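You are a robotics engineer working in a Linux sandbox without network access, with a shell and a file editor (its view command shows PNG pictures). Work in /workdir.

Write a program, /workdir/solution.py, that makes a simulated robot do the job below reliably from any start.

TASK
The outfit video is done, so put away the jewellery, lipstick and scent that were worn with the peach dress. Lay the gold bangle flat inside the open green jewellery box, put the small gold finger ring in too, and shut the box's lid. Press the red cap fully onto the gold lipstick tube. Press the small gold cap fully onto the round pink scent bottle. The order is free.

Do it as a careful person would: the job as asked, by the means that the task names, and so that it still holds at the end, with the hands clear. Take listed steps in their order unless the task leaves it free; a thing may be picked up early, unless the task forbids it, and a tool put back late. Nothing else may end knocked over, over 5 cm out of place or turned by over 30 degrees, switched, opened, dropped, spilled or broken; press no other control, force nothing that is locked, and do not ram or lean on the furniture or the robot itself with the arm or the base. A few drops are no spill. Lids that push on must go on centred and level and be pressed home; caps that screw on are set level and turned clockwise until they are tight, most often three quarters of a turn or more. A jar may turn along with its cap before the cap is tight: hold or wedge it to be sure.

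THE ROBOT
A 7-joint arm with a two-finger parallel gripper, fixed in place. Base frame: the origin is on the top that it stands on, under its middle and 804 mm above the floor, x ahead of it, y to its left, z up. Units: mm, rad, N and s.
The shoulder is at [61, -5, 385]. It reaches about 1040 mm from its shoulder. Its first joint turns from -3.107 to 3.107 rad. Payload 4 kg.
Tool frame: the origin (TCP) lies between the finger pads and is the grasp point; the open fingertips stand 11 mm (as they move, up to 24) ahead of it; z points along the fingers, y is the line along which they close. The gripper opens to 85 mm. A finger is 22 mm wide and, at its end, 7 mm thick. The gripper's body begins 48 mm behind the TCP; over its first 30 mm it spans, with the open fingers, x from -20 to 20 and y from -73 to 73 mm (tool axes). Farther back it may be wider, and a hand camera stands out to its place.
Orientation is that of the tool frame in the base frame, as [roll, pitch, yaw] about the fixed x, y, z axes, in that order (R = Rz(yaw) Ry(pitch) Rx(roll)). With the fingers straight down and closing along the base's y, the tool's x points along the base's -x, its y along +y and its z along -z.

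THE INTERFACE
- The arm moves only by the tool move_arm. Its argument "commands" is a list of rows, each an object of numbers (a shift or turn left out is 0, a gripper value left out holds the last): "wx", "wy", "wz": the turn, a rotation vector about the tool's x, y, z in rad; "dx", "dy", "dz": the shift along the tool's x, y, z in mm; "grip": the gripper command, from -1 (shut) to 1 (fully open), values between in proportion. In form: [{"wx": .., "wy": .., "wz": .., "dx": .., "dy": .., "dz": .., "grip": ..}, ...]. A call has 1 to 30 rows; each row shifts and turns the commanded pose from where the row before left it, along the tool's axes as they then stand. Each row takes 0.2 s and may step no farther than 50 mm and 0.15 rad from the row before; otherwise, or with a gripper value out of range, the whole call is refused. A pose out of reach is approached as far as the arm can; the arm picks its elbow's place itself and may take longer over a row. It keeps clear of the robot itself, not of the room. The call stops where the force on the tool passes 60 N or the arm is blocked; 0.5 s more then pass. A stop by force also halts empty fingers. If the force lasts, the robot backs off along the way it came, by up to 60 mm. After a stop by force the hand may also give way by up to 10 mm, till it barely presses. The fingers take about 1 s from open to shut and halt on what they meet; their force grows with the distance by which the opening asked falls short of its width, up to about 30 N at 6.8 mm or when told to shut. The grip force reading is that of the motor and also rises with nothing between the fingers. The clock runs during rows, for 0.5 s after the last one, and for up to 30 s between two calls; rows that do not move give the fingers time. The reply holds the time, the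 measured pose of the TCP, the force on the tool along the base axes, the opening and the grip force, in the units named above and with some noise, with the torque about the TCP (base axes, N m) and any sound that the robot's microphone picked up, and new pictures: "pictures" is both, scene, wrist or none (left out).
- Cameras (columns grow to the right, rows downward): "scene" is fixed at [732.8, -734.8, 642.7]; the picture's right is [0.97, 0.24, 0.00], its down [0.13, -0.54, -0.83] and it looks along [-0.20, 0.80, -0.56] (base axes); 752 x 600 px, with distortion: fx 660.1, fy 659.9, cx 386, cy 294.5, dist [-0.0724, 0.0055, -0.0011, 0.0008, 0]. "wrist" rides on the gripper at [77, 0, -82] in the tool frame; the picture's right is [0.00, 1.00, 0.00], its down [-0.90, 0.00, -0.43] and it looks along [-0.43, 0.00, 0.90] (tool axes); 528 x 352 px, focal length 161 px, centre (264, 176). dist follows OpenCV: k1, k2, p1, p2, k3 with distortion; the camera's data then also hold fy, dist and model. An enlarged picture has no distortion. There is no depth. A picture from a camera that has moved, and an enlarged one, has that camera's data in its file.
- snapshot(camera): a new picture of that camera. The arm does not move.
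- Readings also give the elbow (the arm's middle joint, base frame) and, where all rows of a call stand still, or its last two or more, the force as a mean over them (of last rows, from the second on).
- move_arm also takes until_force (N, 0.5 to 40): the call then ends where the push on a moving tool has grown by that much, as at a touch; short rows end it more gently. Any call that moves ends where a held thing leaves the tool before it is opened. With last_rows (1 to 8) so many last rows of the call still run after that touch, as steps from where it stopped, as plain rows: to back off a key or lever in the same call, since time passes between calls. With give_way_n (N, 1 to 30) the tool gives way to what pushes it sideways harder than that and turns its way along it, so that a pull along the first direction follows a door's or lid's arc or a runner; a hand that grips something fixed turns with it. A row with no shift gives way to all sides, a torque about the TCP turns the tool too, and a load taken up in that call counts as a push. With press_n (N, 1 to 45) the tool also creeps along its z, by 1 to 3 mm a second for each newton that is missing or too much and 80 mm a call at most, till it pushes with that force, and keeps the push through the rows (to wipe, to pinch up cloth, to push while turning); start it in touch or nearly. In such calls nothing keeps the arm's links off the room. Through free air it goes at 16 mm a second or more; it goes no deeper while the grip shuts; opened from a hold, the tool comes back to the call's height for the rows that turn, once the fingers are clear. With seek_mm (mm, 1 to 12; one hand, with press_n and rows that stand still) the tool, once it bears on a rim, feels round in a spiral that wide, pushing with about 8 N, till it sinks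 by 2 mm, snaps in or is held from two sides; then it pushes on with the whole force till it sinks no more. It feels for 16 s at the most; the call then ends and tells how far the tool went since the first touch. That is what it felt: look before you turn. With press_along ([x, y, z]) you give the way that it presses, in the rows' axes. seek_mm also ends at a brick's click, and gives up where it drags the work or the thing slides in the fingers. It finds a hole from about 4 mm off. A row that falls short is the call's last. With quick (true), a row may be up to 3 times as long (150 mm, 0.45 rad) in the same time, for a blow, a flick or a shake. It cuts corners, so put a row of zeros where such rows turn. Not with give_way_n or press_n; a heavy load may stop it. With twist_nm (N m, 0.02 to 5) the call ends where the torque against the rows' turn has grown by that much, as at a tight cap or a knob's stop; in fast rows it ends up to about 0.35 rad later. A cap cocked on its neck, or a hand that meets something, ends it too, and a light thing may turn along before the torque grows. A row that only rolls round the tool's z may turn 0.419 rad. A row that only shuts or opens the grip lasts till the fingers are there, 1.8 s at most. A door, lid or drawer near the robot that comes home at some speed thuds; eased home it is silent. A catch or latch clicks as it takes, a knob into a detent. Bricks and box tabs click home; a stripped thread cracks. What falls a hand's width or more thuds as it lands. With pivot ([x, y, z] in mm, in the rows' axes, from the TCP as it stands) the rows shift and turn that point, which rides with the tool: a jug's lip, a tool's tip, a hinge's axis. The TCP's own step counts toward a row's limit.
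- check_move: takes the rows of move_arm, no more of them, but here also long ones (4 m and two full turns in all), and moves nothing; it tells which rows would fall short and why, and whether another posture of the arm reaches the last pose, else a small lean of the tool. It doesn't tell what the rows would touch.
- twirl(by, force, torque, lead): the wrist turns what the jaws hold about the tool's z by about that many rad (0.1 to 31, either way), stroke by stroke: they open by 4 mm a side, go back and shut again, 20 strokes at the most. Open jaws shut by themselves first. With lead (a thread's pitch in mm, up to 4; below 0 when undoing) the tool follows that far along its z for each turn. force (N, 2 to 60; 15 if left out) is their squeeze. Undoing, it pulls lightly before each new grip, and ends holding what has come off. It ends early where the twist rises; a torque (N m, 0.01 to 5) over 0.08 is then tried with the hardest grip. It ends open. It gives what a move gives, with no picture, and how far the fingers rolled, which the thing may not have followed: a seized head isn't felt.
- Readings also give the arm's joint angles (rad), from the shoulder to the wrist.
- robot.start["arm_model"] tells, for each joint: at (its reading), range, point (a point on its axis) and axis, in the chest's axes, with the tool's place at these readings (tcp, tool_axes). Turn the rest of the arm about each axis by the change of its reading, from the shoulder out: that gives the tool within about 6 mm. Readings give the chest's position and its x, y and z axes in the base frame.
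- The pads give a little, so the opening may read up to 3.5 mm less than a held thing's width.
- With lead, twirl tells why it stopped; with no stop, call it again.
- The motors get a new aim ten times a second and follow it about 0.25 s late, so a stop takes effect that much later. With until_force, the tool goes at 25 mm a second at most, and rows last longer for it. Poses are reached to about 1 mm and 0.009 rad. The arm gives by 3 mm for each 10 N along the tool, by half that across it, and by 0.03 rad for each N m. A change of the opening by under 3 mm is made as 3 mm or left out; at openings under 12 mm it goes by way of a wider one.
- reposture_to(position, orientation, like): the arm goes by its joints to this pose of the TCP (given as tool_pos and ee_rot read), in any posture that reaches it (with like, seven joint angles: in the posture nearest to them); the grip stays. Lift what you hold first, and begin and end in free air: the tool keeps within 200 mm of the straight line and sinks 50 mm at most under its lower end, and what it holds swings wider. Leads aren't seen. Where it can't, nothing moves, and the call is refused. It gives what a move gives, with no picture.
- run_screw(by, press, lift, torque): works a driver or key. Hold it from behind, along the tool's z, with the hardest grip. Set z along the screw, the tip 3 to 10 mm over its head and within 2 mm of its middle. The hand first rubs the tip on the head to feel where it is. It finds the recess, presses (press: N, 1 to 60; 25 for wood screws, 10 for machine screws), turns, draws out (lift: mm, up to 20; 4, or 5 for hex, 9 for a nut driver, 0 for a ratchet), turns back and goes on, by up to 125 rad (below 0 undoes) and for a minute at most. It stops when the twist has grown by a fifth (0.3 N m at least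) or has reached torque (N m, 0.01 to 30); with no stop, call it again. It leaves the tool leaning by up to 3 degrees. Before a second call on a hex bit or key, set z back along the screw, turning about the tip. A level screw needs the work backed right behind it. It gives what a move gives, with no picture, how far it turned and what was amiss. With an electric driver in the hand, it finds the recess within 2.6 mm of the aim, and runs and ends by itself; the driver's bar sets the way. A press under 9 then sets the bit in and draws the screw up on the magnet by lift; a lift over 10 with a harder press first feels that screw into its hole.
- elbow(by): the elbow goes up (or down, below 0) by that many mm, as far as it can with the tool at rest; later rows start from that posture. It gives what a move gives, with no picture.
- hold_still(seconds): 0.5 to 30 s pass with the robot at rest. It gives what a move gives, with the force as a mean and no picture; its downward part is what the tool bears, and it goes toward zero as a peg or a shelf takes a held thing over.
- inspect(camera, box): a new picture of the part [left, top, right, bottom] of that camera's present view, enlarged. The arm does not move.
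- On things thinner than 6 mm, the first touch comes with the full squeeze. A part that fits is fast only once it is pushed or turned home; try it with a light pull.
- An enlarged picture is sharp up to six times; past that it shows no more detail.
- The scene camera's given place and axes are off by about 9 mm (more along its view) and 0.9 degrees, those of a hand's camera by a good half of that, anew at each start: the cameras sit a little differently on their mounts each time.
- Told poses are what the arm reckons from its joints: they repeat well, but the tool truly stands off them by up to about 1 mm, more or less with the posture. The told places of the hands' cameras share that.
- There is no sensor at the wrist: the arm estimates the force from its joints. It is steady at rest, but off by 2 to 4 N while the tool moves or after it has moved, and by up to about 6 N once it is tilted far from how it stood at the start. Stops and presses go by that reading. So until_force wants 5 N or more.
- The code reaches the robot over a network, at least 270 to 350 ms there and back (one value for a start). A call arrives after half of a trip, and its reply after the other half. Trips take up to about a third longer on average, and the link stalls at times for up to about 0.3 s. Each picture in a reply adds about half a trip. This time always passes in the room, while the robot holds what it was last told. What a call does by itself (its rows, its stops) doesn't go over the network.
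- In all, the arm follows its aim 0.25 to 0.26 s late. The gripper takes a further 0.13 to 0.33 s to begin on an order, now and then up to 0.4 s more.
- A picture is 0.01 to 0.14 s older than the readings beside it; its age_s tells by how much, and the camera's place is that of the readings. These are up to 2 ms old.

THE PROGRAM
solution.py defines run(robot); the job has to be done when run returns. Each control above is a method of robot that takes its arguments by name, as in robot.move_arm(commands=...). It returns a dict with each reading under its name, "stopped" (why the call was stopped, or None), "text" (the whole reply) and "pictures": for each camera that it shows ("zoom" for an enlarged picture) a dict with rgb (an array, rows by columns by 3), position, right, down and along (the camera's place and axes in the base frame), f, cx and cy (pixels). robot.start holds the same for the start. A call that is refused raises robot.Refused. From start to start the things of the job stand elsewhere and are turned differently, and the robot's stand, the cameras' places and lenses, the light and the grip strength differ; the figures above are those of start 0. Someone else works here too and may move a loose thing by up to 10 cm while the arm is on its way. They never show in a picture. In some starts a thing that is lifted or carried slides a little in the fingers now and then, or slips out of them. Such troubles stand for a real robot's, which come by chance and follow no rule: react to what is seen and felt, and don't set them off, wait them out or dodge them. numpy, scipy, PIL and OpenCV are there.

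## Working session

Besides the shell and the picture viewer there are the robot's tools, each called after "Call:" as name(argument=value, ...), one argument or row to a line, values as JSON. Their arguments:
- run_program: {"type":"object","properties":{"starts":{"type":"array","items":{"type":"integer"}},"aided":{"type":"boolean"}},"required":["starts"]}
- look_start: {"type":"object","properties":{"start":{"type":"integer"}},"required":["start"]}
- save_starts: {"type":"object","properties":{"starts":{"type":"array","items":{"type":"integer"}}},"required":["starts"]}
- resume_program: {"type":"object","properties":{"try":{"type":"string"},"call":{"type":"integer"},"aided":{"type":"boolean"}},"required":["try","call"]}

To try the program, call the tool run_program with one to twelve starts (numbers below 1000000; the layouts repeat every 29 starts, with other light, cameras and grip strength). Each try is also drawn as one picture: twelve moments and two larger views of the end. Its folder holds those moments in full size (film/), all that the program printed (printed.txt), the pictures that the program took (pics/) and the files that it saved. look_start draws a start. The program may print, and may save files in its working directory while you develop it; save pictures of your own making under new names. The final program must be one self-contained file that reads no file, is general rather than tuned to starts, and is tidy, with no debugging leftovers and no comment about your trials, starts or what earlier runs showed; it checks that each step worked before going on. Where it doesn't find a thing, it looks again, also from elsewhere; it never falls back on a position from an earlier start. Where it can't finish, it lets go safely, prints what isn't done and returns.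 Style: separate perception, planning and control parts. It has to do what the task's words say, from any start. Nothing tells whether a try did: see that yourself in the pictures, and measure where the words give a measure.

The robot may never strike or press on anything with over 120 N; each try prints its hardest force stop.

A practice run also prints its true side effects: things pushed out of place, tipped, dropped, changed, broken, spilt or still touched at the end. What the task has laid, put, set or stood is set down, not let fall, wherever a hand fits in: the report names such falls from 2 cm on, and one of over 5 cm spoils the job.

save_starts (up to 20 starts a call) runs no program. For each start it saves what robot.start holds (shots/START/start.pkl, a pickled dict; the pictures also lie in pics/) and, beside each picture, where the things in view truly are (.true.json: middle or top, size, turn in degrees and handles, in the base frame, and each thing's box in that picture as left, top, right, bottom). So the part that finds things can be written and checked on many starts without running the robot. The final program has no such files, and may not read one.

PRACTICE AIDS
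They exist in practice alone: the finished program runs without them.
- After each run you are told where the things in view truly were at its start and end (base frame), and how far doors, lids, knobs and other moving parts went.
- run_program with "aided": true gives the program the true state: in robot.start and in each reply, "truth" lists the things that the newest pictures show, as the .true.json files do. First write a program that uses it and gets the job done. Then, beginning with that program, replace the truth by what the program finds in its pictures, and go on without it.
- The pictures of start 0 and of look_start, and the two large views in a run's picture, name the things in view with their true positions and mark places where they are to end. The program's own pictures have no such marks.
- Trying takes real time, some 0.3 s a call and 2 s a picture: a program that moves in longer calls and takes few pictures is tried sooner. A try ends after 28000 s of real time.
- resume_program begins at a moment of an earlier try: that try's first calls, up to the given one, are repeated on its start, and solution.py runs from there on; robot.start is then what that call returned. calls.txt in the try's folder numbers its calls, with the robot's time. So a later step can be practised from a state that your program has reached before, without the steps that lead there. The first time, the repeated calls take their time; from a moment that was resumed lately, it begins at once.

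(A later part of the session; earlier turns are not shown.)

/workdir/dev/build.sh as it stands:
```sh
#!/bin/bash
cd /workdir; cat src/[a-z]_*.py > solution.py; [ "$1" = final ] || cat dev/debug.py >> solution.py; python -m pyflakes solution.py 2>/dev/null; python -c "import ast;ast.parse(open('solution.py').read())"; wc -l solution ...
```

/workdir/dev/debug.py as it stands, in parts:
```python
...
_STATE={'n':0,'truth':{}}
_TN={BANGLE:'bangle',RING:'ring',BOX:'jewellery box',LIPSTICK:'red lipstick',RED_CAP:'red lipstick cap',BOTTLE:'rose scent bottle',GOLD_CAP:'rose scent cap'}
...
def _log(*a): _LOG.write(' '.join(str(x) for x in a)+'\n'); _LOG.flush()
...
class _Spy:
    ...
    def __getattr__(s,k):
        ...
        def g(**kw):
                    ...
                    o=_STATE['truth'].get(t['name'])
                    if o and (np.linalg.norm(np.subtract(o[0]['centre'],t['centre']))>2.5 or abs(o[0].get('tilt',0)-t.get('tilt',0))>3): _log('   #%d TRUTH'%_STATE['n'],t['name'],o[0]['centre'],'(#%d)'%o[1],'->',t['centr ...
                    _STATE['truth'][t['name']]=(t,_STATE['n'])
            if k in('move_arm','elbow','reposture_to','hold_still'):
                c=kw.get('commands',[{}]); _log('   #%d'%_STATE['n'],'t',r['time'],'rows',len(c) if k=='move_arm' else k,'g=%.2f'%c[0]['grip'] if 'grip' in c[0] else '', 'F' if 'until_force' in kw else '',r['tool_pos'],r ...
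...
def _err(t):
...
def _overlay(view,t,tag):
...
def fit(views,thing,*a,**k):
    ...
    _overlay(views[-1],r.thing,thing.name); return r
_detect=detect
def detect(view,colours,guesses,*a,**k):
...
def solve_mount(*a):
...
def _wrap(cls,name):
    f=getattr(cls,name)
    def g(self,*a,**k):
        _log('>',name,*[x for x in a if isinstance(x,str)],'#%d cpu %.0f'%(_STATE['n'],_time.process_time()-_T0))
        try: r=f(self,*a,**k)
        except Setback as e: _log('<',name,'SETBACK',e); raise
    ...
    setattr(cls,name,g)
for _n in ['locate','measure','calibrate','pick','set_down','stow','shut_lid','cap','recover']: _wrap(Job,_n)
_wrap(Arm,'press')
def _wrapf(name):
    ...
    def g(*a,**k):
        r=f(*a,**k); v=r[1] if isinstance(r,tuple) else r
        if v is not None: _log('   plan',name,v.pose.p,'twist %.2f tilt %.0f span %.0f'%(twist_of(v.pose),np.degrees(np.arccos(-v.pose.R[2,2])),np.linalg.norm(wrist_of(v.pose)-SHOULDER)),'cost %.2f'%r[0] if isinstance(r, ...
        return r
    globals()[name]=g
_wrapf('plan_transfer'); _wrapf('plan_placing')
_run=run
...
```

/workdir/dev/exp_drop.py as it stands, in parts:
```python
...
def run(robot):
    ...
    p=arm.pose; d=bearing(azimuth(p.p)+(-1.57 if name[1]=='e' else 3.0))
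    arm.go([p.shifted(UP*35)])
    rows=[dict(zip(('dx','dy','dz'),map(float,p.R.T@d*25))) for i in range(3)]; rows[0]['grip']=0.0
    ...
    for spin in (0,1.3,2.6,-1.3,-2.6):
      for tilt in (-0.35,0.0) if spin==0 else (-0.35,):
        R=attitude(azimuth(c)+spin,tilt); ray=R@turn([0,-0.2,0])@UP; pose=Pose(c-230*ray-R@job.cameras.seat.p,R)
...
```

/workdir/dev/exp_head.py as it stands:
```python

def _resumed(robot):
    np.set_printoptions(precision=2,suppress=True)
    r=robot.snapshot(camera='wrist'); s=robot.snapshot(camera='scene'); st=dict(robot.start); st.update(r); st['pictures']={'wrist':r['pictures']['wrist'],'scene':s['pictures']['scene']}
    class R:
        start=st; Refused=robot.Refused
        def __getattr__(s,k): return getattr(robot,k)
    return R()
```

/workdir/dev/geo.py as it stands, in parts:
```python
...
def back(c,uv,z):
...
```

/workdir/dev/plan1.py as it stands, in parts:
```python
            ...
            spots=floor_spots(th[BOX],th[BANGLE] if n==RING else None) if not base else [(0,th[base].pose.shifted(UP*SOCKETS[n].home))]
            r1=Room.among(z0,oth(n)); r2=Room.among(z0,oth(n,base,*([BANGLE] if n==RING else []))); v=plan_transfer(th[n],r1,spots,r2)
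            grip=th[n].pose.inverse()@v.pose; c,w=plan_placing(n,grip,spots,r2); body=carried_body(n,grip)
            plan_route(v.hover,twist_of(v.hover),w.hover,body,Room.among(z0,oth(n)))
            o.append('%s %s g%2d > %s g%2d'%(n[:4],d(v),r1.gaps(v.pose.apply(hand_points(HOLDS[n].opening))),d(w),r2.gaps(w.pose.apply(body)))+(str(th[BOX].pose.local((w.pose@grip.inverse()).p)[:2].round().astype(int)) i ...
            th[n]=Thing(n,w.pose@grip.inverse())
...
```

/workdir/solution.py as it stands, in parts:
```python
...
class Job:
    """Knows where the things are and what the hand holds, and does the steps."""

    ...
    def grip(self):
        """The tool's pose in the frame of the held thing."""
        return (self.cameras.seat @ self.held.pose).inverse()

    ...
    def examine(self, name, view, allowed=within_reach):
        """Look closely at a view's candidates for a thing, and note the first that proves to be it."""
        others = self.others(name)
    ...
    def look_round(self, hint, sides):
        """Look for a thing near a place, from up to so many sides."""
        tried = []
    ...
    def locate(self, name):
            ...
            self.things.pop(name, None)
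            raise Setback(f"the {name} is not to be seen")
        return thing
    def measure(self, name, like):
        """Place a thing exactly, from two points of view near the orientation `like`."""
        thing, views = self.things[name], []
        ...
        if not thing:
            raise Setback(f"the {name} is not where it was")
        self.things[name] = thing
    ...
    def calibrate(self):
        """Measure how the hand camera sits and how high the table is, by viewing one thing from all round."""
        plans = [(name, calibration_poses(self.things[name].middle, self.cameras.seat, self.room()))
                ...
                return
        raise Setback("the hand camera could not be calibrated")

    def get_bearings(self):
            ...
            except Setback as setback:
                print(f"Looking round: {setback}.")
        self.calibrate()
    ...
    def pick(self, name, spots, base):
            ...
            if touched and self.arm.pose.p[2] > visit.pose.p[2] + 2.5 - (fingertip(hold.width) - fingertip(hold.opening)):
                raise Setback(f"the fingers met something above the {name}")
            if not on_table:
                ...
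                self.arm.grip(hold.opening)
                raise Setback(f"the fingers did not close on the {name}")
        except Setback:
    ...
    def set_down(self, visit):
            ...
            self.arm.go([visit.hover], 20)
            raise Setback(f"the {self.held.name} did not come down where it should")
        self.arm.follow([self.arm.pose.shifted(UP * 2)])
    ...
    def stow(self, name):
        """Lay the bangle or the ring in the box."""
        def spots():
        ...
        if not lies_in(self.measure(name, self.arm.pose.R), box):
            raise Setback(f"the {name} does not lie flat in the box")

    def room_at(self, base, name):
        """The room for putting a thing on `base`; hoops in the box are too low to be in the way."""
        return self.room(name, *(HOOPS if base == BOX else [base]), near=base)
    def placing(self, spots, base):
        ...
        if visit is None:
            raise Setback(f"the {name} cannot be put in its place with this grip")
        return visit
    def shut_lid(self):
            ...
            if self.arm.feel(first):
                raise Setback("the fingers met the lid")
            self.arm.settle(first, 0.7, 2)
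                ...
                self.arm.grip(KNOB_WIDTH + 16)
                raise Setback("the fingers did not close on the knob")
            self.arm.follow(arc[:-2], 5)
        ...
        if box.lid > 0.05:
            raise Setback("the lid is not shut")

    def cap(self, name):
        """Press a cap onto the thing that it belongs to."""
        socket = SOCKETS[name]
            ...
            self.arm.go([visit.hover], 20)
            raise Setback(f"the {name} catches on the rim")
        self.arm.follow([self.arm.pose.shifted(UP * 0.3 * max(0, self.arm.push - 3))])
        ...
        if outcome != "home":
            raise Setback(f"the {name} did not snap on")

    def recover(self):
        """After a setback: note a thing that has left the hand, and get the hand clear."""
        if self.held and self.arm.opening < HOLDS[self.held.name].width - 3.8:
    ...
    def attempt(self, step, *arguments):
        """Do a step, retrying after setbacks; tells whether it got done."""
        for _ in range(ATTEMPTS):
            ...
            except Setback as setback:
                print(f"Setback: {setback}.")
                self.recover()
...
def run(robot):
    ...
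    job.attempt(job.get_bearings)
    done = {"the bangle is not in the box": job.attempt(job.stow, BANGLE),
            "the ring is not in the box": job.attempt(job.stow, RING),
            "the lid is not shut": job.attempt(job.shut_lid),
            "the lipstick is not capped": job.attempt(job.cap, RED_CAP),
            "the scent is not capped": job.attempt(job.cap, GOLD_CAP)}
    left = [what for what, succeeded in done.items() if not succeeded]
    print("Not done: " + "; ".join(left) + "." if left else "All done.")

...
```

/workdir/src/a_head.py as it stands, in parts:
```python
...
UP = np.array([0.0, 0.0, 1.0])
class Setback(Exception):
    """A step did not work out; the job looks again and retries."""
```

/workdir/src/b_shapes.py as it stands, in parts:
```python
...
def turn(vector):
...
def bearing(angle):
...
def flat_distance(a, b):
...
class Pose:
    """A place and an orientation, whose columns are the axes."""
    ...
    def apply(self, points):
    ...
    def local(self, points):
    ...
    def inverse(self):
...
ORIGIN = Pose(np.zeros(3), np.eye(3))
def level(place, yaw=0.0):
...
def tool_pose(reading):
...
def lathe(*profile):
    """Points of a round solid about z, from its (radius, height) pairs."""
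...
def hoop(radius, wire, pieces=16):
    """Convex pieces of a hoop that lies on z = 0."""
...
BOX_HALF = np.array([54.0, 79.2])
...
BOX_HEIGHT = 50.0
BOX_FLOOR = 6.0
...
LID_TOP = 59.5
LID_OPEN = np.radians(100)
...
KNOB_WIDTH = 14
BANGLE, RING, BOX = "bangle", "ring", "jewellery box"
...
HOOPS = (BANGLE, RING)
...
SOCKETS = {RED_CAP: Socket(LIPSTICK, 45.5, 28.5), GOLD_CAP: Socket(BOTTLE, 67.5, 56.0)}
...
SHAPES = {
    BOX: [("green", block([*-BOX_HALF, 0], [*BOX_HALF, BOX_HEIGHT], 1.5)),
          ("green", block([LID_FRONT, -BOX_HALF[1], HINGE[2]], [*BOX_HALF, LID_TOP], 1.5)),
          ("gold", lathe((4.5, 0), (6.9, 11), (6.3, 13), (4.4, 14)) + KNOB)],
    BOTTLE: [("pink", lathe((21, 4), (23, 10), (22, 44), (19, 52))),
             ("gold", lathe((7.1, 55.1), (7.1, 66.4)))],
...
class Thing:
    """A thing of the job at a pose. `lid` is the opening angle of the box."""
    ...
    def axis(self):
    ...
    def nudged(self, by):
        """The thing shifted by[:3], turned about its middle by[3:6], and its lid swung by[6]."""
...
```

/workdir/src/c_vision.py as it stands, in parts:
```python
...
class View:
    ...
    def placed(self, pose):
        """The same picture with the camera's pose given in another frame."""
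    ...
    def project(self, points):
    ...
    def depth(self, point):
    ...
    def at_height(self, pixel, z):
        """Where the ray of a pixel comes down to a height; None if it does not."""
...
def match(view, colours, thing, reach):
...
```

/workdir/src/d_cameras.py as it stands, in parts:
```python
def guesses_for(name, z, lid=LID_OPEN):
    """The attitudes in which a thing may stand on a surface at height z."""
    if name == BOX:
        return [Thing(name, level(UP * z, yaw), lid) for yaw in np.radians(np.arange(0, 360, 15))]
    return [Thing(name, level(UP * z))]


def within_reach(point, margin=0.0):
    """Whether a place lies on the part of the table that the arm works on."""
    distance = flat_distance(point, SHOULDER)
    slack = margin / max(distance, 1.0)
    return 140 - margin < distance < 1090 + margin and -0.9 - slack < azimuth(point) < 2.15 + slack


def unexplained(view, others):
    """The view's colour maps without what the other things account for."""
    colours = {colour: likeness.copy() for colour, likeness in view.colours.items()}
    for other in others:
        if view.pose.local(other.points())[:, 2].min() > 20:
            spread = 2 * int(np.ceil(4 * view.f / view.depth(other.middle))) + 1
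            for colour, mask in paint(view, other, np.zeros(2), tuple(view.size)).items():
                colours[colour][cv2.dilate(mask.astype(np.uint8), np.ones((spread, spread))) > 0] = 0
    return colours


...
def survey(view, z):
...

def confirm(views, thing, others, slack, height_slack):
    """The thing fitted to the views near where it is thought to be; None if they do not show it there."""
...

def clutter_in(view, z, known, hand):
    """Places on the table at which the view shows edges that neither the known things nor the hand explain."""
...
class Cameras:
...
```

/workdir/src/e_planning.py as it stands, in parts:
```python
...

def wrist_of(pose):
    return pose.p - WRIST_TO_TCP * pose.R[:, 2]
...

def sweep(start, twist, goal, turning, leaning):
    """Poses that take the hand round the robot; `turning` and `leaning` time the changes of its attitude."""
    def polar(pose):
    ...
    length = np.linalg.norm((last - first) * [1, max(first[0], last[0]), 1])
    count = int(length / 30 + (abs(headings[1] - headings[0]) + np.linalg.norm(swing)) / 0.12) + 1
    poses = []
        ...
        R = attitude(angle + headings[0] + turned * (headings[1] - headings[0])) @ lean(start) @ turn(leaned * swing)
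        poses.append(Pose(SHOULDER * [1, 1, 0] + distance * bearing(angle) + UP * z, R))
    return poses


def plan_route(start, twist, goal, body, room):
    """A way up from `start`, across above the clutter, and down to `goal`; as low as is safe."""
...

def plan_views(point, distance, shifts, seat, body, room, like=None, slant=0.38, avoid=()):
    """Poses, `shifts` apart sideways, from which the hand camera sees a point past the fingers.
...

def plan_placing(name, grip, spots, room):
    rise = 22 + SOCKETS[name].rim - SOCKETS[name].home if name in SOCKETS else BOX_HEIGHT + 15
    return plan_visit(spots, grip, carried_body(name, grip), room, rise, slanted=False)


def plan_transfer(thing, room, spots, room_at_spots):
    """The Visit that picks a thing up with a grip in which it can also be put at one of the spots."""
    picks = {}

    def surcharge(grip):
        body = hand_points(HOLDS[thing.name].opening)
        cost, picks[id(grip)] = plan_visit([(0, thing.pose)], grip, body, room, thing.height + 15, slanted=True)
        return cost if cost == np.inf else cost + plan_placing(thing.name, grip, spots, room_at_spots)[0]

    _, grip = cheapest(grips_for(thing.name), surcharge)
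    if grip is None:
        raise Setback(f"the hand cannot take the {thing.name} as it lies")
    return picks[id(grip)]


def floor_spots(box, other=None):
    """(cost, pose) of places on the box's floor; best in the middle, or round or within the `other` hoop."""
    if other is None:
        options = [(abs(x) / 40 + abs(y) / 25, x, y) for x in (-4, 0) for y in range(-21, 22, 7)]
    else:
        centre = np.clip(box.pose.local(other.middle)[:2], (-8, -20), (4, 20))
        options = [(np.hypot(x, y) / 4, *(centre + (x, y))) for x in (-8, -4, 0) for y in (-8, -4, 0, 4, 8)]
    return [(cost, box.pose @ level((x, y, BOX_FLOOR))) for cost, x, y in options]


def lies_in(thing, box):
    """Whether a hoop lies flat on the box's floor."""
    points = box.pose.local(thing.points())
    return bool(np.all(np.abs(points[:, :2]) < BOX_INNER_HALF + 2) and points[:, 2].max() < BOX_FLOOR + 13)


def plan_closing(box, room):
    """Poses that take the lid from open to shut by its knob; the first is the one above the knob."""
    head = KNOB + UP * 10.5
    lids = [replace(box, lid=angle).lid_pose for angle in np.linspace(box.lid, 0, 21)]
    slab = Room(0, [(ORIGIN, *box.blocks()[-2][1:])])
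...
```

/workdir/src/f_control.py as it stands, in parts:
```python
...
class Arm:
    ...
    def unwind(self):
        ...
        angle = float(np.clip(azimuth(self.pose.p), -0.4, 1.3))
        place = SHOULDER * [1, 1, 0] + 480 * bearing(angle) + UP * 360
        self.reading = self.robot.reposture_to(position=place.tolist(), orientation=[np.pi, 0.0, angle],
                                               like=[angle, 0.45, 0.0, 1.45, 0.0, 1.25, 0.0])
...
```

Call:
resume_program(
  try="010_start28",
  call=156,
  aided=true,
)

```text
start 28: the program ran to its end; ended at 311 s after 16 calls; force stops 0; side effects: none; picture: runs/012_start28/film.png
truly, at the start (base frame, mm): bangle middle [672.0, -175.0, -1.0], turned -77.0 degrees; jewellery box top [383.0, 66.0, 2.0], turned 6.0 degrees; ring middle [665.0, -57.0, -2.0], turned -58.0 degrees; jewellery box middle [383.0, 66.0, 21.0], turned 6.0 degrees; jewellery box lid middle [452.0, 73.0, 105.0], turned to 100.0 degrees (shut 0.0, open 100.0); red lipstick middle [339.0, 279.0, 28.0], turned 150.0 degrees; rose scent bottle middle [757.0, -330.0, 31.0], turned 166.0 degrees; boot lace end middle [209.0, -412.0, 177.0]; boot lace end middle [154.0, -357.0, 177.0]; boot lace end middle [135.0, -331.0, 177.0]; boot lace end middle [79.0, -275.0, 177.0]; laced boot middle [192.0, -377.0, 114.0], turned -135.0 degrees; glass spray middle [42.0, -339.0, 553.0], turned 135.0 degrees; shoe brush middle [301.0, -194.0, 16.0], turned 140.0 degrees; polish lid middle [410.0, -170.0, 11.0], turned 135.0 degrees; laced boot middle [114.0, -292.0, 114.0], turned -135.0 degrees
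truly, at the end (base frame, mm): jewellery box top [385.0, 64.0, 2.0], turned 6.0 degrees; jewellery box middle [385.0, 64.0, 21.0], turned 6.0 degrees; jewellery box lid middle [381.0, 64.0, 52.0], turned to -0.0 degrees (shut 0.0, open 100.0); red lipstick middle [339.0, 279.0, 28.0], turned 150.0 degrees; rose scent bottle middle [757.0, -330.0, 31.0], turned 166.0 degrees; red lipstick cap middle [340.0, 178.0, 16.0], turned 135.0 degrees; polish dauber middle [354.0, -99.0, 33.0], turned 135.0 degrees; polish lid middle [410.0, -170.0, 11.0], turned 135.0 degrees; polish tin middle [410.0, -170.0, 4.0], turned 135.0 degrees; shoe brush middle [301.0, -194.0, 16.0], turned 140.0 degrees
truly, parts that move: jewellery box lid turns from 0 (shut) to 100 (open) degrees: 100 at the start, -0 to 100 on the way, -0 at the end
[{'name': 'red lipstick cap', 'centre': [340.0, 178.0, 16.0], 'size': [19.0, 19.0, 40.0], 'yaw': 135.0, 'tilt': 0, 'foot_top_z': [-4.0, 36.0]}, {'name': 'red lipstick cap', 'centre': [340.0, 178.0, 16.0], 'size': [19.0, 19.0, 40.0], 'yaw': 135.0, 'tilt': 0, 'foot_top_z': [-4.0, 36.0]}]
2.6 there is no clear way for the hand
-2.6 there is no clear way for the hand
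```

Call:
resume_program(
  try="010_start28",
  call=200,
  aided=true,
)

```text
start 28: the program ran to its end; ended at 362 s after 11 calls; force stops 0; side effects: scent rose cap tipped; picture: runs/013_start28/film.png
truly, at the start (base frame, mm): bangle middle [672.0, -175.0, -1.0], turned -77.0 degrees; jewellery box top [383.0, 66.0, 2.0], turned 6.0 degrees; ring middle [665.0, -57.0, -2.0], turned -58.0 degrees; jewellery box middle [383.0, 66.0, 21.0], turned 6.0 degrees; jewellery box lid middle [452.0, 73.0, 105.0], turned to 100.0 degrees (shut 0.0, open 100.0); red lipstick middle [339.0, 279.0, 28.0], turned 150.0 degrees; rose scent bottle middle [757.0, -330.0, 31.0], turned 166.0 degrees; boot lace end middle [209.0, -412.0, 177.0]; boot lace end middle [154.0, -357.0, 177.0]; boot lace end middle [135.0, -331.0, 177.0]; boot lace end middle [79.0, -275.0, 177.0]; laced boot middle [192.0, -377.0, 114.0], turned -135.0 degrees; glass spray middle [42.0, -339.0, 553.0], turned 135.0 degrees; shoe brush middle [301.0, -194.0, 16.0], turned 140.0 degrees; polish lid middle [410.0, -170.0, 11.0], turned 135.0 degrees; laced boot middle [114.0, -292.0, 114.0], turned -135.0 degrees
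truly, at the end (base frame, mm): jewellery box middle [385.0, 64.0, 21.0], turned 6.0 degrees; jewellery box lid middle [381.0, 64.0, 52.0], turned to -0.0 degrees (shut 0.0, open 100.0); red lipstick middle [340.0, 279.0, 28.0], turned 150.0 degrees; rose scent bottle middle [757.0, -330.0, 31.0], turned 166.0 degrees; rose scent cap middle [808.0, -255.0, 7.0], turned -161.0 degrees; polish lid middle [410.0, -170.0, 11.0], turned 135.0 degrees; right yoke tassel cord middle [733.0, -626.0, 1.0]; polish tin middle [410.0, -170.0, 4.0], turned 135.0 degrees
truly, parts that move: jewellery box lid turns from 0 (shut) to 100 (open) degrees: 100 at the start, -0 to 100 on the way, -0 at the end
[{'name': 'rose scent cap', 'centre': [808.0, -255.0, 7.0], 'size': [21.0, 21.0, 22.0], 'yaw': -161.0, 'tilt': 180, 'foot_top_z': [-4.0, 18.0]}, {'name': 'rose scent cap', 'centre': [808.0, -255.0, 7.0], 'size': [21.0, 21.0, 22.0], 'yaw': -161.0, 'tilt': 180, 'foot_top_z': [-4.0, 18.0]}]
0 there is no clear way for the hand
0 there is no clear way for the hand
1.3 there is no clear way for the hand
-1.3 there is no clear way for the hand
-2.6 there is no clear way for the hand
```

```bash
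cd /workdir && sed -i "s/for tilt in (-0.35,0.0) if spin==0 else (-0.35,):/for tilt in (-0.35,0.3,0.7) if spin==0 else (-0.35,):/; s/\[p.shifted(UP\*35)\]/[Pose(p.p+UP*40,turn(p.R[:,1]*(0.25 if name[1]=='e' else 0.1))@p.R)]); p=arm.pose; arm.go([p]/" dev/exp_drop.py && cat src/[a-z]_*.py dev/exp_head.py dev/exp_drop.py > solution.py; ls runs/013_start28 runs/012_start28; python dev/tile.py /tmp/a.png 3 520 runs/013_start28/v*.jpg runs/012_start28/v0.jpg
```

```text
runs/012_start28:
calls.txt
drop.pkl
film
film.png
pics
printed.txt
solution.py
v0.jpg
v1.jpg
v2.jpg
v3.jpg

runs/013_start28:
calls.txt
drop.pkl
film
film.png
pics
printed.txt
solution.py
v0.jpg
```

Call:
resume_program(
  try="010_start28",
  call=156,
  aided=true,
)

```text
start 28: the program ran to its end; ended at 309 s after 15 calls; force stops 0; side effects: none; picture: runs/014_start28/film.png
truly, at the start (base frame, mm): bangle middle [672.0, -175.0, -1.0], turned -77.0 degrees; jewellery box top [383.0, 66.0, 2.0], turned 6.0 degrees; ring middle [665.0, -57.0, -2.0], turned -58.0 degrees; jewellery box middle [383.0, 66.0, 21.0], turned 6.0 degrees; jewellery box lid middle [452.0, 73.0, 105.0], turned to 100.0 degrees (shut 0.0, open 100.0); red lipstick middle [339.0, 279.0, 28.0], turned 150.0 degrees; rose scent bottle middle [757.0, -330.0, 31.0], turned 166.0 degrees; boot lace end middle [209.0, -412.0, 177.0]; boot lace end middle [154.0, -357.0, 177.0]; boot lace end middle [135.0, -331.0, 177.0]; boot lace end middle [79.0, -275.0, 177.0]; laced boot middle [192.0, -377.0, 114.0], turned -135.0 degrees; glass spray middle [42.0, -339.0, 553.0], turned 135.0 degrees; shoe brush middle [301.0, -194.0, 16.0], turned 140.0 degrees; polish lid middle [410.0, -170.0, 11.0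], turned 135.0 degrees; laced boot middle [114.0, -292.0, 114.0], turned -135.0 degrees
truly, at the end (base frame, mm): jewellery box top [385.0, 64.0, 2.0], turned 6.0 degrees; jewellery box middle [385.0, 64.0, 21.0], turned 6.0 degrees; jewellery box lid middle [381.0, 64.0, 52.0], turned to -0.0 degrees (shut 0.0, open 100.0); red lipstick middle [339.0, 279.0, 28.0], turned 150.0 degrees; rose scent bottle middle [757.0, -330.0, 31.0], turned 166.0 degrees; red lipstick cap middle [342.0, 195.0, 16.0], turned 117.0 degrees; polish dauber middle [354.0, -99.0, 33.0], turned 135.0 degrees; polish lid middle [410.0, -170.0, 11.0], turned 135.0 degrees; polish tin middle [410.0, -170.0, 4.0], turned 135.0 degrees; shoe brush middle [301.0, -194.0, 16.0], turned 140.0 degrees
truly, parts that move: jewellery box lid turns from 0 (shut) to 100 (open) degrees: 100 at the start, -0 to 100 on the way, -0 at the end
[{'name': 'red lipstick cap', 'centre': [342.0, 195.0, 16.0], 'size': [19.0, 19.0, 40.0], 'yaw': 117.0, 'tilt': 0, 'foot_top_z': [-4.0, 36.0]}, {'name': 'red lipstick cap', 'centre': [342.0, 195.0, 16.0], 'size': [19.0, 19.0, 40.0], 'yaw': 117.0, 'tilt': 0, 'foot_top_z': [-4.0, 36.0]}]
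0 there is no clear way for the hand
0 there is no clear way for the hand
2.6 there is no clear way for the hand
-2.6 there is no clear way for the hand
```

Call:
resume_program(
  try="010_start28",
  call=200,
  aided=true,
)

```text
start 28: the program ran to its end; ended at 357 s after 13 calls; force stops 0; side effects: scent rose cap tipped; picture: runs/015_start28/film.png
truly, at the start (base frame, mm): bangle middle [672.0, -175.0, -1.0], turned -77.0 degrees; jewellery box top [383.0, 66.0, 2.0], turned 6.0 degrees; ring middle [665.0, -57.0, -2.0], turned -58.0 degrees; jewellery box middle [383.0, 66.0, 21.0], turned 6.0 degrees; jewellery box lid middle [452.0, 73.0, 105.0], turned to 100.0 degrees (shut 0.0, open 100.0); red lipstick middle [339.0, 279.0, 28.0], turned 150.0 degrees; rose scent bottle middle [757.0, -330.0, 31.0], turned 166.0 degrees; boot lace end middle [209.0, -412.0, 177.0]; boot lace end middle [154.0, -357.0, 177.0]; boot lace end middle [135.0, -331.0, 177.0]; boot lace end middle [79.0, -275.0, 177.0]; laced boot middle [192.0, -377.0, 114.0], turned -135.0 degrees; glass spray middle [42.0, -339.0, 553.0], turned 135.0 degrees; shoe brush middle [301.0, -194.0, 16.0], turned 140.0 degrees; polish lid middle [410.0, -170.0, 11.0], turned 135.0 degrees; laced boot middle [114.0, -292.0, 114.0], turned -135.0 degrees
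truly, at the end (base frame, mm): jewellery box middle [385.0, 64.0, 21.0], turned 6.0 degrees; jewellery box lid middle [381.0, 64.0, 52.0], turned to -0.0 degrees (shut 0.0, open 100.0); red lipstick middle [340.0, 279.0, 28.0], turned 150.0 degrees; rose scent bottle middle [757.0, -330.0, 31.0], turned 166.0 degrees; rose scent cap middle [839.0, -280.0, 7.0], turned -77.0 degrees; polish lid middle [410.0, -170.0, 11.0], turned 135.0 degrees; right yoke tassel cord middle [733.0, -626.0, 1.0]; shoe brush middle [301.0, -194.0, 16.0], turned 140.0 degrees
truly, parts that move: jewellery box lid turns from 0 (shut) to 100 (open) degrees: 100 at the start, -0 to 100 on the way, -0 at the end
[{'name': 'rose scent cap', 'centre': [839.0, -280.0, 7.0], 'size': [21.0, 21.0, 22.0], 'yaw': -77.0, 'tilt': 180, 'foot_top_z': [-4.0, 18.0]}, {'name': 'rose scent cap', 'centre': [839.0, -280.0, 7.0], 'size': [21.0, 21.0, 22.0], 'yaw': -77.0, 'tilt': 180, 'foot_top_z': [-4.0, 18.0]}]
0 there is no clear way for the hand
1.3 there is no clear way for the hand
2.6 there is no clear way for the hand
-1.3 there is no clear way for the hand
-2.6 there is no clear way for the hand
```

```bash
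cd /workdir && python dev/tile.py /tmp/a.png 4 400 runs/013_start28/v*.jpg runs/014_start28/v*.jpg runs/015_start28/v*.jpg
```

```text
(no output)
```

View /tmp/a.png

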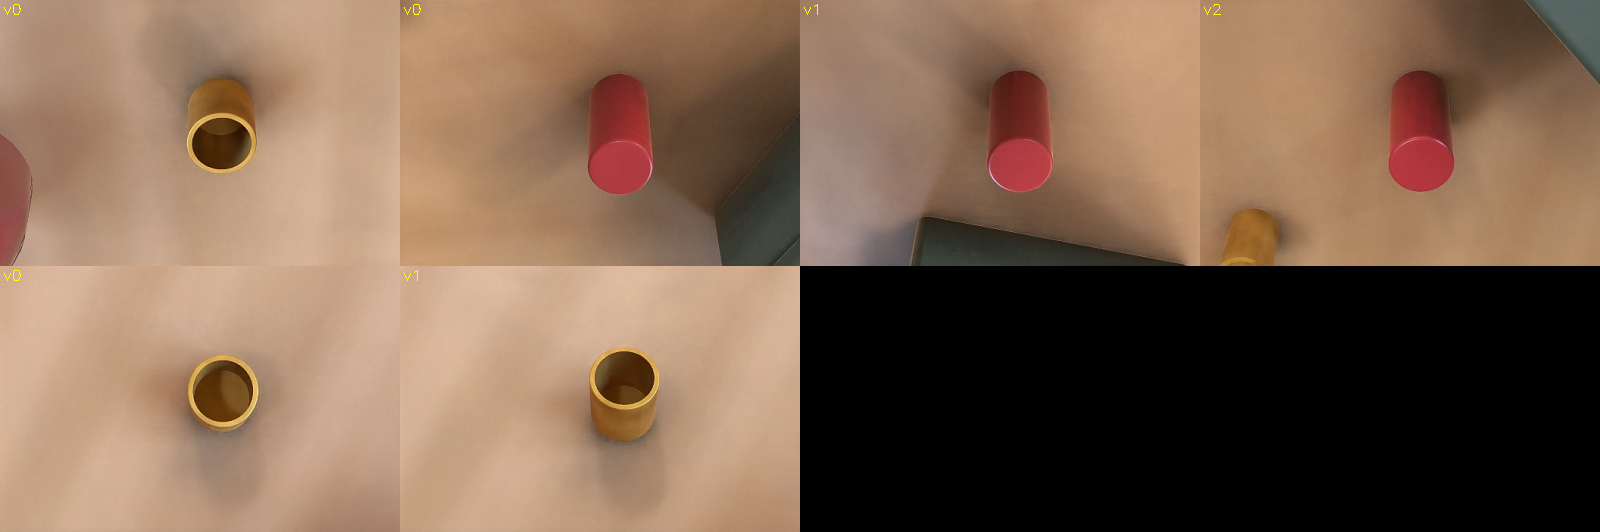

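```bash
cd /workdir && python - <<'E'
def sub(f,a,b,n=1):
    s=open(f).read(); assert s.count(a)>=1,(f,a); open(f,'w').write(s.replace(a,b,n))
def cut(f,a,b,new):
    s=open(f).read(); i=s.index(a); j=s.index(b,i) if b else len(s); open(f,'w').write(s[:i]+new+s[j:])
P='src/e_planning.py'
# ---- routes with detours ----
sub(P,'''def sweep(start, twist, goal, turning, leaning):
    """Poses that take the hand round the robot; `turning` and `leaning` time the changes of its attitude."""''','''def sweep(start, twist, goal, detour, turning, leaning):
    """Poses that take the hand round the robot, `detour` aside; `turning` and `leaning` time its turns."""''')
sub(P,'''    count = int(length / 30 + (abs''','''    aside = np.cross(UP, goal.p - start.p) * detour / max(flat_distance(goal.p, start.p), 1.0)
    count = int((length + 2 * abs(detour)) / 30 + (abs''')
sub(P,'''        poses.append(Pose(SHOULDER * [1, 1, 0] + distance * bearing(angle) + UP * z, R))
''','''        poses.append(Pose(table_place(distance, angle, z) + aside * np.sin(np.pi * share), R))
''')
sub(P,'''def wrist_of(pose):''','''def table_place(distance, angle, z):
    """The place at a distance and an azimuth from the arm's upright axis."""
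    return SHOULDER * [1, 1, 0] + distance * bearing(angle) + UP * z


def wrist_of(pose):''')
cut(P,'def plan_route(','def plan_views(','''def outside(box, points):
    """How far each point lies beside the box, seen from above."""
    return np.linalg.norm(np.maximum(np.abs(box.pose.local(points)[..., :2]) - BOX_HALF, 0), axis=-1)


def plan_route(start, twist, goal, body, room, shun=None):
    """A way up from `start`, across above the clutter, and down to `goal`; as low as is safe.

    It goes round the box `shun` rather than over it, so that nothing can fall onto that.
    """
    def raised(pose, height, slanted):
        rise = max(0.0, room.table + height - pose.apply(body)[:, 2].min())
        return pose.shifted(rise * (pose.R[:, 2] / min(pose.R[2, 2], -0.5) if slanted else UP))

    def build(height, slanted, *manner):
        top, far = raised(start, height, slanted), raised(goal, height, slanted)
        return between(start, top, 15), sweep(top, twist, far, *manner), between(far, goal, 15)

    def surcharge(option):
        up, across, down = build(*option)
        poses = up + across + down
        effort = max(stretch(pose) for pose in across + down) + min(max(stretch(pose) for pose in up), 3.0)
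        if effort == np.inf:
            return np.inf
        points = np.array([pose.apply(body) for pose in poses])
        gaps = room.gaps(points)
        if gaps.min() < min(1.0, ends.min() - 0.5):
            return np.inf
        sag = max(0.0, room.table + CLUTTER_HEIGHT - points[len(up):len(up) + len(across), :, 2].min())
        wanted = np.concatenate([np.full(len(up), ends[0]), np.full(len(across), 20), np.full(len(down), ends[1])])
        cost = 0.2 * effort + sag / 5 + np.max(np.minimum(wanted, 20) - gaps).clip(0) / 3
        if shun:
            margins = outside(shun, np.array([pose.p for pose in (start, goal, *across)]))
            cost += max(0, min(50, *margins[:2]) - margins[2:].min()) / 10
        return cost

    ends = room.gaps(np.array([start.apply(body), goal.apply(body)]))
    timings = [(0, 1), (0, 0.4), (0.6, 1)]
    detours = (0, 50, -50, 100, -100, 160, -160) if shun else (0,)
    options = [(rise / 80 + 0.2 * slanted + abs(detour) / 120 + 0.15 * (turning != (0, 1)) + 0.15 * (leaning != (0, 1)),
                (CLUTTER_HEIGHT + 6 + rise, slanted, detour, turning, leaning))
               for rise, slanted, detour, turning, leaning
               in itertools.product((0, 30, 65, 110, 160), (False, True), detours, timings, timings)]
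    _, option = cheapest(options, surcharge)
    if option is None:
        raise Setback("there is no clear way for the hand")
    up, across, down = build(*option)
    return [up[-1], *across, down[-1]]


''')
cut(P,'def plan_placing(','def floor_spots(','''def plan_placing(name, grip, spots, room):
    """The best Visit that puts a thing held at `grip` at one of the spots: (cost, visit)."""
    rise = 22 + SOCKETS[name].rim - SOCKETS[name].home if name in SOCKETS else BOX_HEIGHT - BOX_FLOOR + 4
    return plan_visit(spots, grip, carried_body(name, grip), room, rise, slanted=False)


def plan_transfer(thing, room, spots, room_at_spots):
    """The Visits that pick a thing up and, in the same grip, put it at one of the spots."""
    visits = {}

    def surcharge(grip):
        body = hand_points(HOLDS[thing.name].opening)
        cost, pick = plan_visit([(0, thing.pose)], grip, body, room, thing.height + 15, slanted=True)
        more, put = plan_placing(thing.name, grip, spots, room_at_spots) if pick else (0, None)
        visits[id(grip)] = pick, put
        return cost + more

    _, grip = cheapest(grips_for(thing.name), surcharge)
    if grip is None:
        raise Setback(f"the hand cannot take the {thing.name} as it lies")
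    return visits[id(grip)]


def plan_gate(hover, load, box, start, body, room):
    """A pose beside the box from which the hand, with the thing `load`, can come in level over the rim."""
    options = []
    for angle in np.radians(np.arange(80, 281, 20)):
        way = box.pose.R @ bearing(angle)
        distance = next(d for d in range(0, 300, 5) if outside(box, load.middle + d * way) > load.radius + 12)
        gate = hover.shifted(distance * way)
        options.append((strain(gate) + (distance + flat_distance(gate.p, start.p)) / 150, gate))

    def surcharge(gate):
        above = gate.shifted(UP * (CLUTTER_HEIGHT - BOX_HEIGHT))
        return room.risk([gate, above], body) + room.risk(between(gate, hover, 10), body, 4)

    _, gate = cheapest(options, surcharge)
    return gate or hover


def plan_righting(cap, room, spots, steps=3):
    """The next move that brings a fallen cap toward standing on its mouth: (cost, (pick, put)).

    One grip turns it by a quarter at the most, or only takes it to where the arm has the room for that.
    """
    hold = HOLDS[cap.name]
    body, fingers = hand_points(hold.opening), hand_points(round(hold.width))

    def visit(pose):
        return Visit(pose, pose.shifted(UP * 35))

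    def effort(pose):
        return max(strain(pose), strain(visit(pose).hover))

    def moves(tilt):
        """The pick at this lean, and the ways to put the cap down again."""
        picks = []
        for heading in headings:
            R = attitude(heading, tilt)
            pose = Pose(cap.middle - R[:, 2] * (fingertip(hold.width) - 5), R)
            pose = pose.shifted(UP * max(0, room.table + 1.5 - pose.apply(fingers)[:, 2].min()))
            picks.append((effort(pose) + 0.5 * abs(tilt), pose))
        cost, pick = cheapest(picks, lambda pose: room.risk(visit(pose).shaft(), body))
        if pick is None:
            return
        held = replace(cap, pose=pick.inverse() @ cap.pose)
        for lean, spot, heading in itertools.product((tilt - np.pi / 2, tilt, tilt + np.pi / 2), spots, SPINS[::2]):
            R = attitude(heading, lean)
            upward = round((R @ held.axis)[2])
            if -0.6 < lean < 1.1 and upward >= max(cap.axis[2] - 0.1, 2 - steps):
                pose = Pose(spot - R @ held.middle, R)
                lowest = pose.apply(np.vstack([fingers, held.points()]))[:, 2].min()
                pose = pose.shifted(UP * (room.table - lowest))
                way = flat_distance(spot, cap.middle) / 200
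                yield cost + effort(pose) + way + 4 * (1 - upward), (pick, pose, replace(cap, pose=pose @ held.pose))

    def surcharge(move):
        _, put, laid = move
        cost = room.risk(visit(put).shaft(), body)
        if laid.axis[2] < 0.7 and cost < np.inf:
            cost += plan_righting(laid, room, [laid.middle], 1 - round(laid.axis[2]))[0] / 2
        return cost

    # A cap that is as long as it is wide can also be taken by its ends.
    quarters = (0, 1, 2, 3) if abs(cap.height - hold.width) < 2 else (0, 2)
    headings = SPINS if abs(cap.axis[2]) > 0.7 else np.arctan2(cap.axis[1], cap.axis[0]) + np.pi / 2 * np.array(quarters)
    options = [move for tilt in np.radians((-33, 0, 20, 40, 57)) for move in moves(tilt)]
    cost, move = cheapest(options, surcharge)
    return cost, move and (visit(move[0]), visit(move[1]))


''')
sub('src/f_control.py',"place = SHOULDER * [1, 1, 0] + 480 * bearing(angle) + UP * 360\n        self.reading = self.robot.reposture_to(position=place.tolist(), orientation","self.reading = self.robot.reposture_to(position=table_place(480, angle, 360).tolist(), orientation")

# ---- perception of fallen things ----
D='src/d_cameras.py'
cut(D,'def guesses_for(','def within_reach(','''def guesses_for(name, z, lid=LID_OPEN):
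    """The attitudes in which a thing may stand on a surface at height z."""
    if name == BOX:
        return [Thing(name, level(UP * z, yaw), lid) for yaw in np.radians(np.arange(0, 360, 15))]
    return [Thing(name, level(UP * z))]


def fallen_guesses(name, z, box):
    """The attitudes in which a thing may have come to rest after a fall; `box` is the box, if near."""
    def resting(R, height):
        thing = Thing(name, Pose(np.zeros(3), R))
        return thing.shifted(UP * (height - thing.points()[:, 2].min()))

    if name in SOCKETS:
        attitudes = [np.eye(3)] + [turn(bearing(yaw) * np.pi / 2) for yaw in np.radians(np.arange(0, 180, 15))]
        return [resting(R, z + height) for R in attitudes for height in ((0, LID_TOP) if box else (0,))]
    guesses = [resting(np.eye(3), z + height) for height in ((0, BOX_FLOOR, BOX_HEIGHT) if box else (0,))]
    if box:
        guesses += [resting(turn(box.pose.R @ bearing(side) * lean), z + BOX_FLOOR / 2)
                    for side in np.radians((0, 90, 180, 270)) for lean in (0.65, 1.0)]
    return guesses


''')
cut(D,'def confirm(','def clutter_in(','''def rate(views, thing, others, slack, height_slack, tilt_slack=0.0):
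    """The thing fitted to the views near where it is thought to be, and a merit that is over 0 if it is there."""
    view = views[-1]
    reach = int(slack * view.f / view.depth(thing.middle)) + 1
    score, matched = match(view, unexplained(view, others), thing, reach)
    if thing.name == BOX:
        result = fit(views, matched, (8, 8, height_slack, 0, 0, 0.1, 0.1), 10)
        return min(result.support - 0.4, score - 0.25), result.thing
    freedom = (4, 4, height_slack, tilt_slack, tilt_slack, 0.2 * (abs(thing.axis[2]) < 0.95))
    result = fit(views, matched if score > 0.25 else thing, freedom, 3, screens_of(others))
    return min(3 * (result.support - 0.5), result.support + score - 0.85), result.thing


def confirm(views, thing, others, slack, height_slack):
    """The thing fitted to the views; None if they do not show it near where it is thought to be."""
    merit, fitted = rate(views, thing, others, slack, height_slack)
    return fitted if merit > 0 else None


def hollowness(view, cap, height):
    """How much darker the end of a cap at that height is in its middle than at its rim, and how squarely it is seen."""
    def brightness(*radii):
        pixels = view.project(cap.pose.apply(lathe(*((radius, height) for radius in radii))))[None].astype(np.float32)
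        return np.median(cv2.remap(view.rgb.max(axis=2), pixels[..., 0], pixels[..., 1], cv2.INTER_LINEAR))

    toward = view.pose.p - cap.middle
    facing = cap.axis @ toward / np.linalg.norm(toward) * (1 if height else -1)
    return 1 - brightness(3, 5, 6.5) / (max(brightness(cap.radius - 0.7), brightness(cap.radius - 1.2)) + 1.0), facing


def interpret(views, place, guesses, others):
    """How a fallen thing lies near a place, of all the guesses; None if none fits the views."""
    def rated(guess):
        middle = views[-1].at_height(views[-1].project(place), guess.middle[2])
        return rate(views, guess.shifted(middle - guess.middle), others, 12, *((3, 0.2) if guess.name in HOOPS else (0.5,)))

    merit, thing = max(map(rated, guesses), key=lambda pair: pair[0])
    if merit <= 0:
        return None
    if thing.name in SOCKETS:
        (hollow, _), height = max(((hollowness(view, thing, height), height) for view in views for height in (0, thing.height)),
                                  key=lambda pair: pair[0][1])
        if (hollow > 0.25) == (height > 0):
            thing = thing.nudged(np.concatenate([np.zeros(3), np.pi * thing.pose.R[:, 0], [0]]))
    return thing


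def outline_shift(view, thing, other):
    """How far apart the outlines of a thing at two poses are, across the line of sight."""
    ways = np.array([bearing(angle)[:2] for angle in np.linspace(0, 2 * np.pi, 12, endpoint=False)])
    first, second = ((view.project(each.points()) @ ways.T).max(0) for each in (thing, other))
    return np.abs(first - second).max() * view.depth(thing.middle) / view.f


''')
E
cat > src/g_job.py <<'E'
# ======================================================================================
# The job
# ======================================================================================

ATTEMPTS = 8
SEARCH_PLACES = [(520, -0.1), (400, 0.7), (760, -0.3), (330, 1.4), (780, 0.4), (300, -0.2), (620, 1.0)]


class Job:
    """Knows where the things are and what the hand holds, and does the steps."""

    def __init__(self, robot):
        self.arm = Arm(robot)
        self.cameras = Cameras(robot)
        self.table = 0.0
        self.things = {}          # those that the hand camera has confirmed
        self.hints = {}           # where the scene camera suggests them
        self.clutter = {}         # round each thing
        self.fallen = {}          # how far each thing fell that has not been set down since
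        self.unsure = set()       # fallen things that have not been looked at since
        self.vacated = []         # things as they lay where they were taken from
        self.held = None          # the thing in the hand, in the hand camera's frame
        self.held_look = None     # the same as the pictures show it, in the tool frame

    # ---- what is known ----

    def others(self, *names):
        return [thing for name, thing in self.things.items() if name not in names]

    def room(self, *without):
        return Room.among(self.table, self.others(*without), np.vstack([np.empty((0, 2)), *self.clutter.values()]))

    def room_at(self, base, name):
        """The room for putting a thing on `base`; hoops in the box are too low to be in the way."""
        return self.room(name, *(HOOPS if base == BOX else [base]))

    @property
    def grip(self):
        """The tool's pose in the frame of the held thing."""
        return (self.cameras.seat @ self.held.pose).inverse()

    def load(self, tool):
        """The held thing, with the tool at a pose."""
        return replace(self.held, pose=tool @ self.grip.inverse())

    @property
    def body(self):
        return carried_body(self.held.name, self.grip) if self.held else hand_points(round(self.arm.opening))

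    def guesses(self, name):
        known, box = self.things.get(name), self.things.get(BOX)
        if name in self.fallen:
            return fallen_guesses(name, self.table, box if box and (not known or outside(box, known.middle) < 120) else None)
        return guesses_for(name, self.table, known.lid if known else LID_OPEN)

    def spots(self, name):
        """The places, as (cost, pose), at which a thing may end."""
        if name in SOCKETS:
            return [(0, self.things[SOCKETS[name].base].pose.shifted(UP * SOCKETS[name].home))]
        box = self.things[BOX]
        return floor_spots(box, next((hoop for hoop in self.others(name) if hoop.name in HOOPS and lies_in(hoop, box)), None))

    # ---- moving and looking ----

    def travel(self, goal):
        shun = self.things.get(BOX) if self.held else None
        self.arm.go(plan_route(self.arm.pose, self.arm.twist, goal, self.body, self.room(), shun))

    def views_of(self, thing, distance, shifts, **wishes):
        point = thing.pose.apply(UP * (60 if thing.name == BOX else thing.height * 0.7))
        room = self.room() if thing.name == BOX else self.room(thing.name)
        return plan_views(point, distance, shifts, self.cameras.seat, self.body, room, **wishes)

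    def close_up(self, thing, margin):
        points = thing.points()
        middle = (points.min(0) + points.max(0)) / 2
        return self.cameras.close_up(self.arm.pose, middle, np.linalg.norm(points - middle, axis=1).max() + margin)

    def examine(self, name, view, allowed=within_reach):
        """Look closely at a view's candidates for a thing, and note the first that proves to be it."""
        others = self.others(name)
        for candidate in candidates(view, self.guesses(name), others, allowed):
            close = self.close_up(candidate, 15)
            if name in self.fallen:
                thing = interpret([close], candidate.middle, self.guesses(name), others)
            else:
                thing = confirm([close], candidate, others, 6, 2)
            if thing:
                self.things[name] = thing
                self.clutter[name] = clutter_in(view, self.table, self.things.values(), self.arm.pose.apply(self.body))
                return close
        return None

    def look_round(self, hint, sides):
        """Look for a thing near a place, from up to so many sides."""
        tried = []
        for _ in range(sides):
            self.travel(self.views_of(hint, 420 if hint.name == BOX else 330, [0], avoid=tried)[0])
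            view = self.close_up(hint, 130)
            tried.append(view.pose.p)
            close = self.examine(hint.name, view, lambda point, margin: flat_distance(point, hint.middle) < 170 + margin)
            if close:
                return close
        return None

    def search(self, name):
        """A close view of a thing: where it was, where the scene camera shows it, or else anywhere on the table."""
        hints = [self.things[name]] if name in self.things else self.hints.pop(name, [])[:1]
        close = hints and self.look_round(hints[0], 3 if name in self.fallen else 2)
        if not close:
            self.things.pop(name, None)
            for hint in candidates(self.cameras.overview("scene"), self.guesses(name), [])[:2]:
                close = close or self.look_round(hint, 2)
        for distance, angle in SEARCH_PLACES:
            if not close:
                self.travel(self.views_of(Thing(RING, level(table_place(distance, angle, self.table))), 400, [0])[0])
                close = self.examine(name, self.cameras.overview("wrist"))
        if not close:
            raise Setback(f"the {name} is not to be seen")
        return close

    def locate(self, name):
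        """Find a thing; if it has fallen, also tell from several sides how it lies."""
        views = [self.search(name)]
        if name in self.fallen:
            thing = self.things[name]
            for _ in range(2):
                self.travel(self.views_of(thing, 200, [0], slant=0.6, avoid=[view.pose.p for view in views])[0])
                views.append(self.close_up(thing, 20))
            self.things[name] = interpret(views[1:], thing.middle, self.guesses(name), self.others(name)) or thing
        return self.things[name]

    def measure(self, name, like):
        """Place a thing exactly, from two points of view near the orientation `like`."""
        thing, views = self.things[name], []
        for pose in self.views_of(thing, 270 if name == BOX else 185, [-35, 35], like=like):
            self.travel(pose)
            views.append(self.close_up(thing, 12))
        thing = confirm(views, thing, self.others(name), 8, 3)
        if not thing:
            raise Setback(f"the {name} is not where it was")
        self.things[name] = thing
        return thing

    def check_unmoved(self, thing, tolerance):
        seen = confirm([self.close_up(thing, 10)], thing, self.others(thing.name), 2 * tolerance, 0)
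        if not seen or flat_distance(seen.middle, thing.middle) > tolerance:
            raise Setback(f"the {thing.name} is not where it was")

    def calibrate(self):
        """Measure how the hand camera sits and how high the table is, by viewing one thing from all round."""
        plans = [(name, calibration_poses(self.things[name].middle, self.cameras.seat, self.room()))
                 for name in (RING, BANGLE, GOLD_CAP, RED_CAP) if name in self.things]
        for name, poses in sorted(plans, key=lambda plan: -len(plan[1])):
            thing, sightings = self.things[name], []
            for pose in poses:
                self.travel(pose)
                view = self.close_up(thing, 28)
                seen = confirm([view], thing, [], 28, 15)
                if seen:
                    sightings.append((view, view.project(seen.middle)))
            if len(sightings) >= 6:
                mount, middle, misses = solve_mount(sightings, thing.middle)
                if np.sum(misses < 0.6) >= max(6, 0.7 * len(misses)):
                    self.cameras.mount, self.table = mount, middle[2] - thing.height / 2
                    return
        raise Setback("the hand camera could not be calibrated")

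    def get_bearings(self):
        self.hints = survey(self.cameras.overview("scene"), self.table)
        self.arm.grip(30)
        views = {}
        for name in SHAPES:
            try:
                views[name] = self.search(name)
            except Setback as setback:
                print(f"Looking round: {setback}.")
        self.calibrate()
        for name, view in views.items():
            old, true_view = self.things[name], view.placed(view.pose @ self.cameras.mount)
            place = true_view.at_height(view.project(old.middle), self.table + old.height / 2)
            self.things[name] = old.shifted(place - old.middle)

    # ---- handling ----

    def is_holding(self):
        return self.arm.opening > HOLDS[self.held.name].width - 3.8

    def check_grip(self):
        """Make sure that the thing is still held, and allow for any slide between the fingers."""
        if not self.is_holding():
            raise Setback(f"the {self.held.name} is not in the hand")
        seat, thing = self.cameras.seat, self.load(ORIGIN)
        view = self.close_up(self.load(self.arm.pose), 10)
        near = view.placed(seat)
        if self.held_look is None:
            thing = fit([near], thing, (0, 2), 3).thing
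        result = fit([near], self.held_look or thing, (2, 1, 2, 0.01, 0.03, 0.01), 4)
        if self.held_look is None:
            self.held_look = result.thing
        elif result.support > 0.5 and outline_shift(near, result.thing, self.held_look) > 0.8:
            thing = replace(thing, pose=result.thing.pose @ self.held_look.pose.inverse() @ thing.pose)
            self.held_look = result.thing
        self.held = replace(thing, pose=seat.inverse() @ thing.pose)
        return view

    def take(self, thing, visit):
        """Pick a thing up by a Visit planned for it."""
        name, hold = thing.name, HOLDS[thing.name]
        self.arm.grip(hold.opening)
        measured = self.measure(name, visit.pose.R)
        visit = visit.shifted(measured.middle - thing.middle)
        self.arm.go(plan_route(self.arm.pose, self.arm.twist, visit.hover, self.body, self.room(name)))
        self.arm.settle(visit.hover, 1.0)
        self.check_unmoved(measured, 2.5)
        # A hoop is so thin that the fingertips have to rest on what it lies on.
        touched = self.arm.feel(visit.pose.shifted(UP * -4 * (name in HOOPS)))
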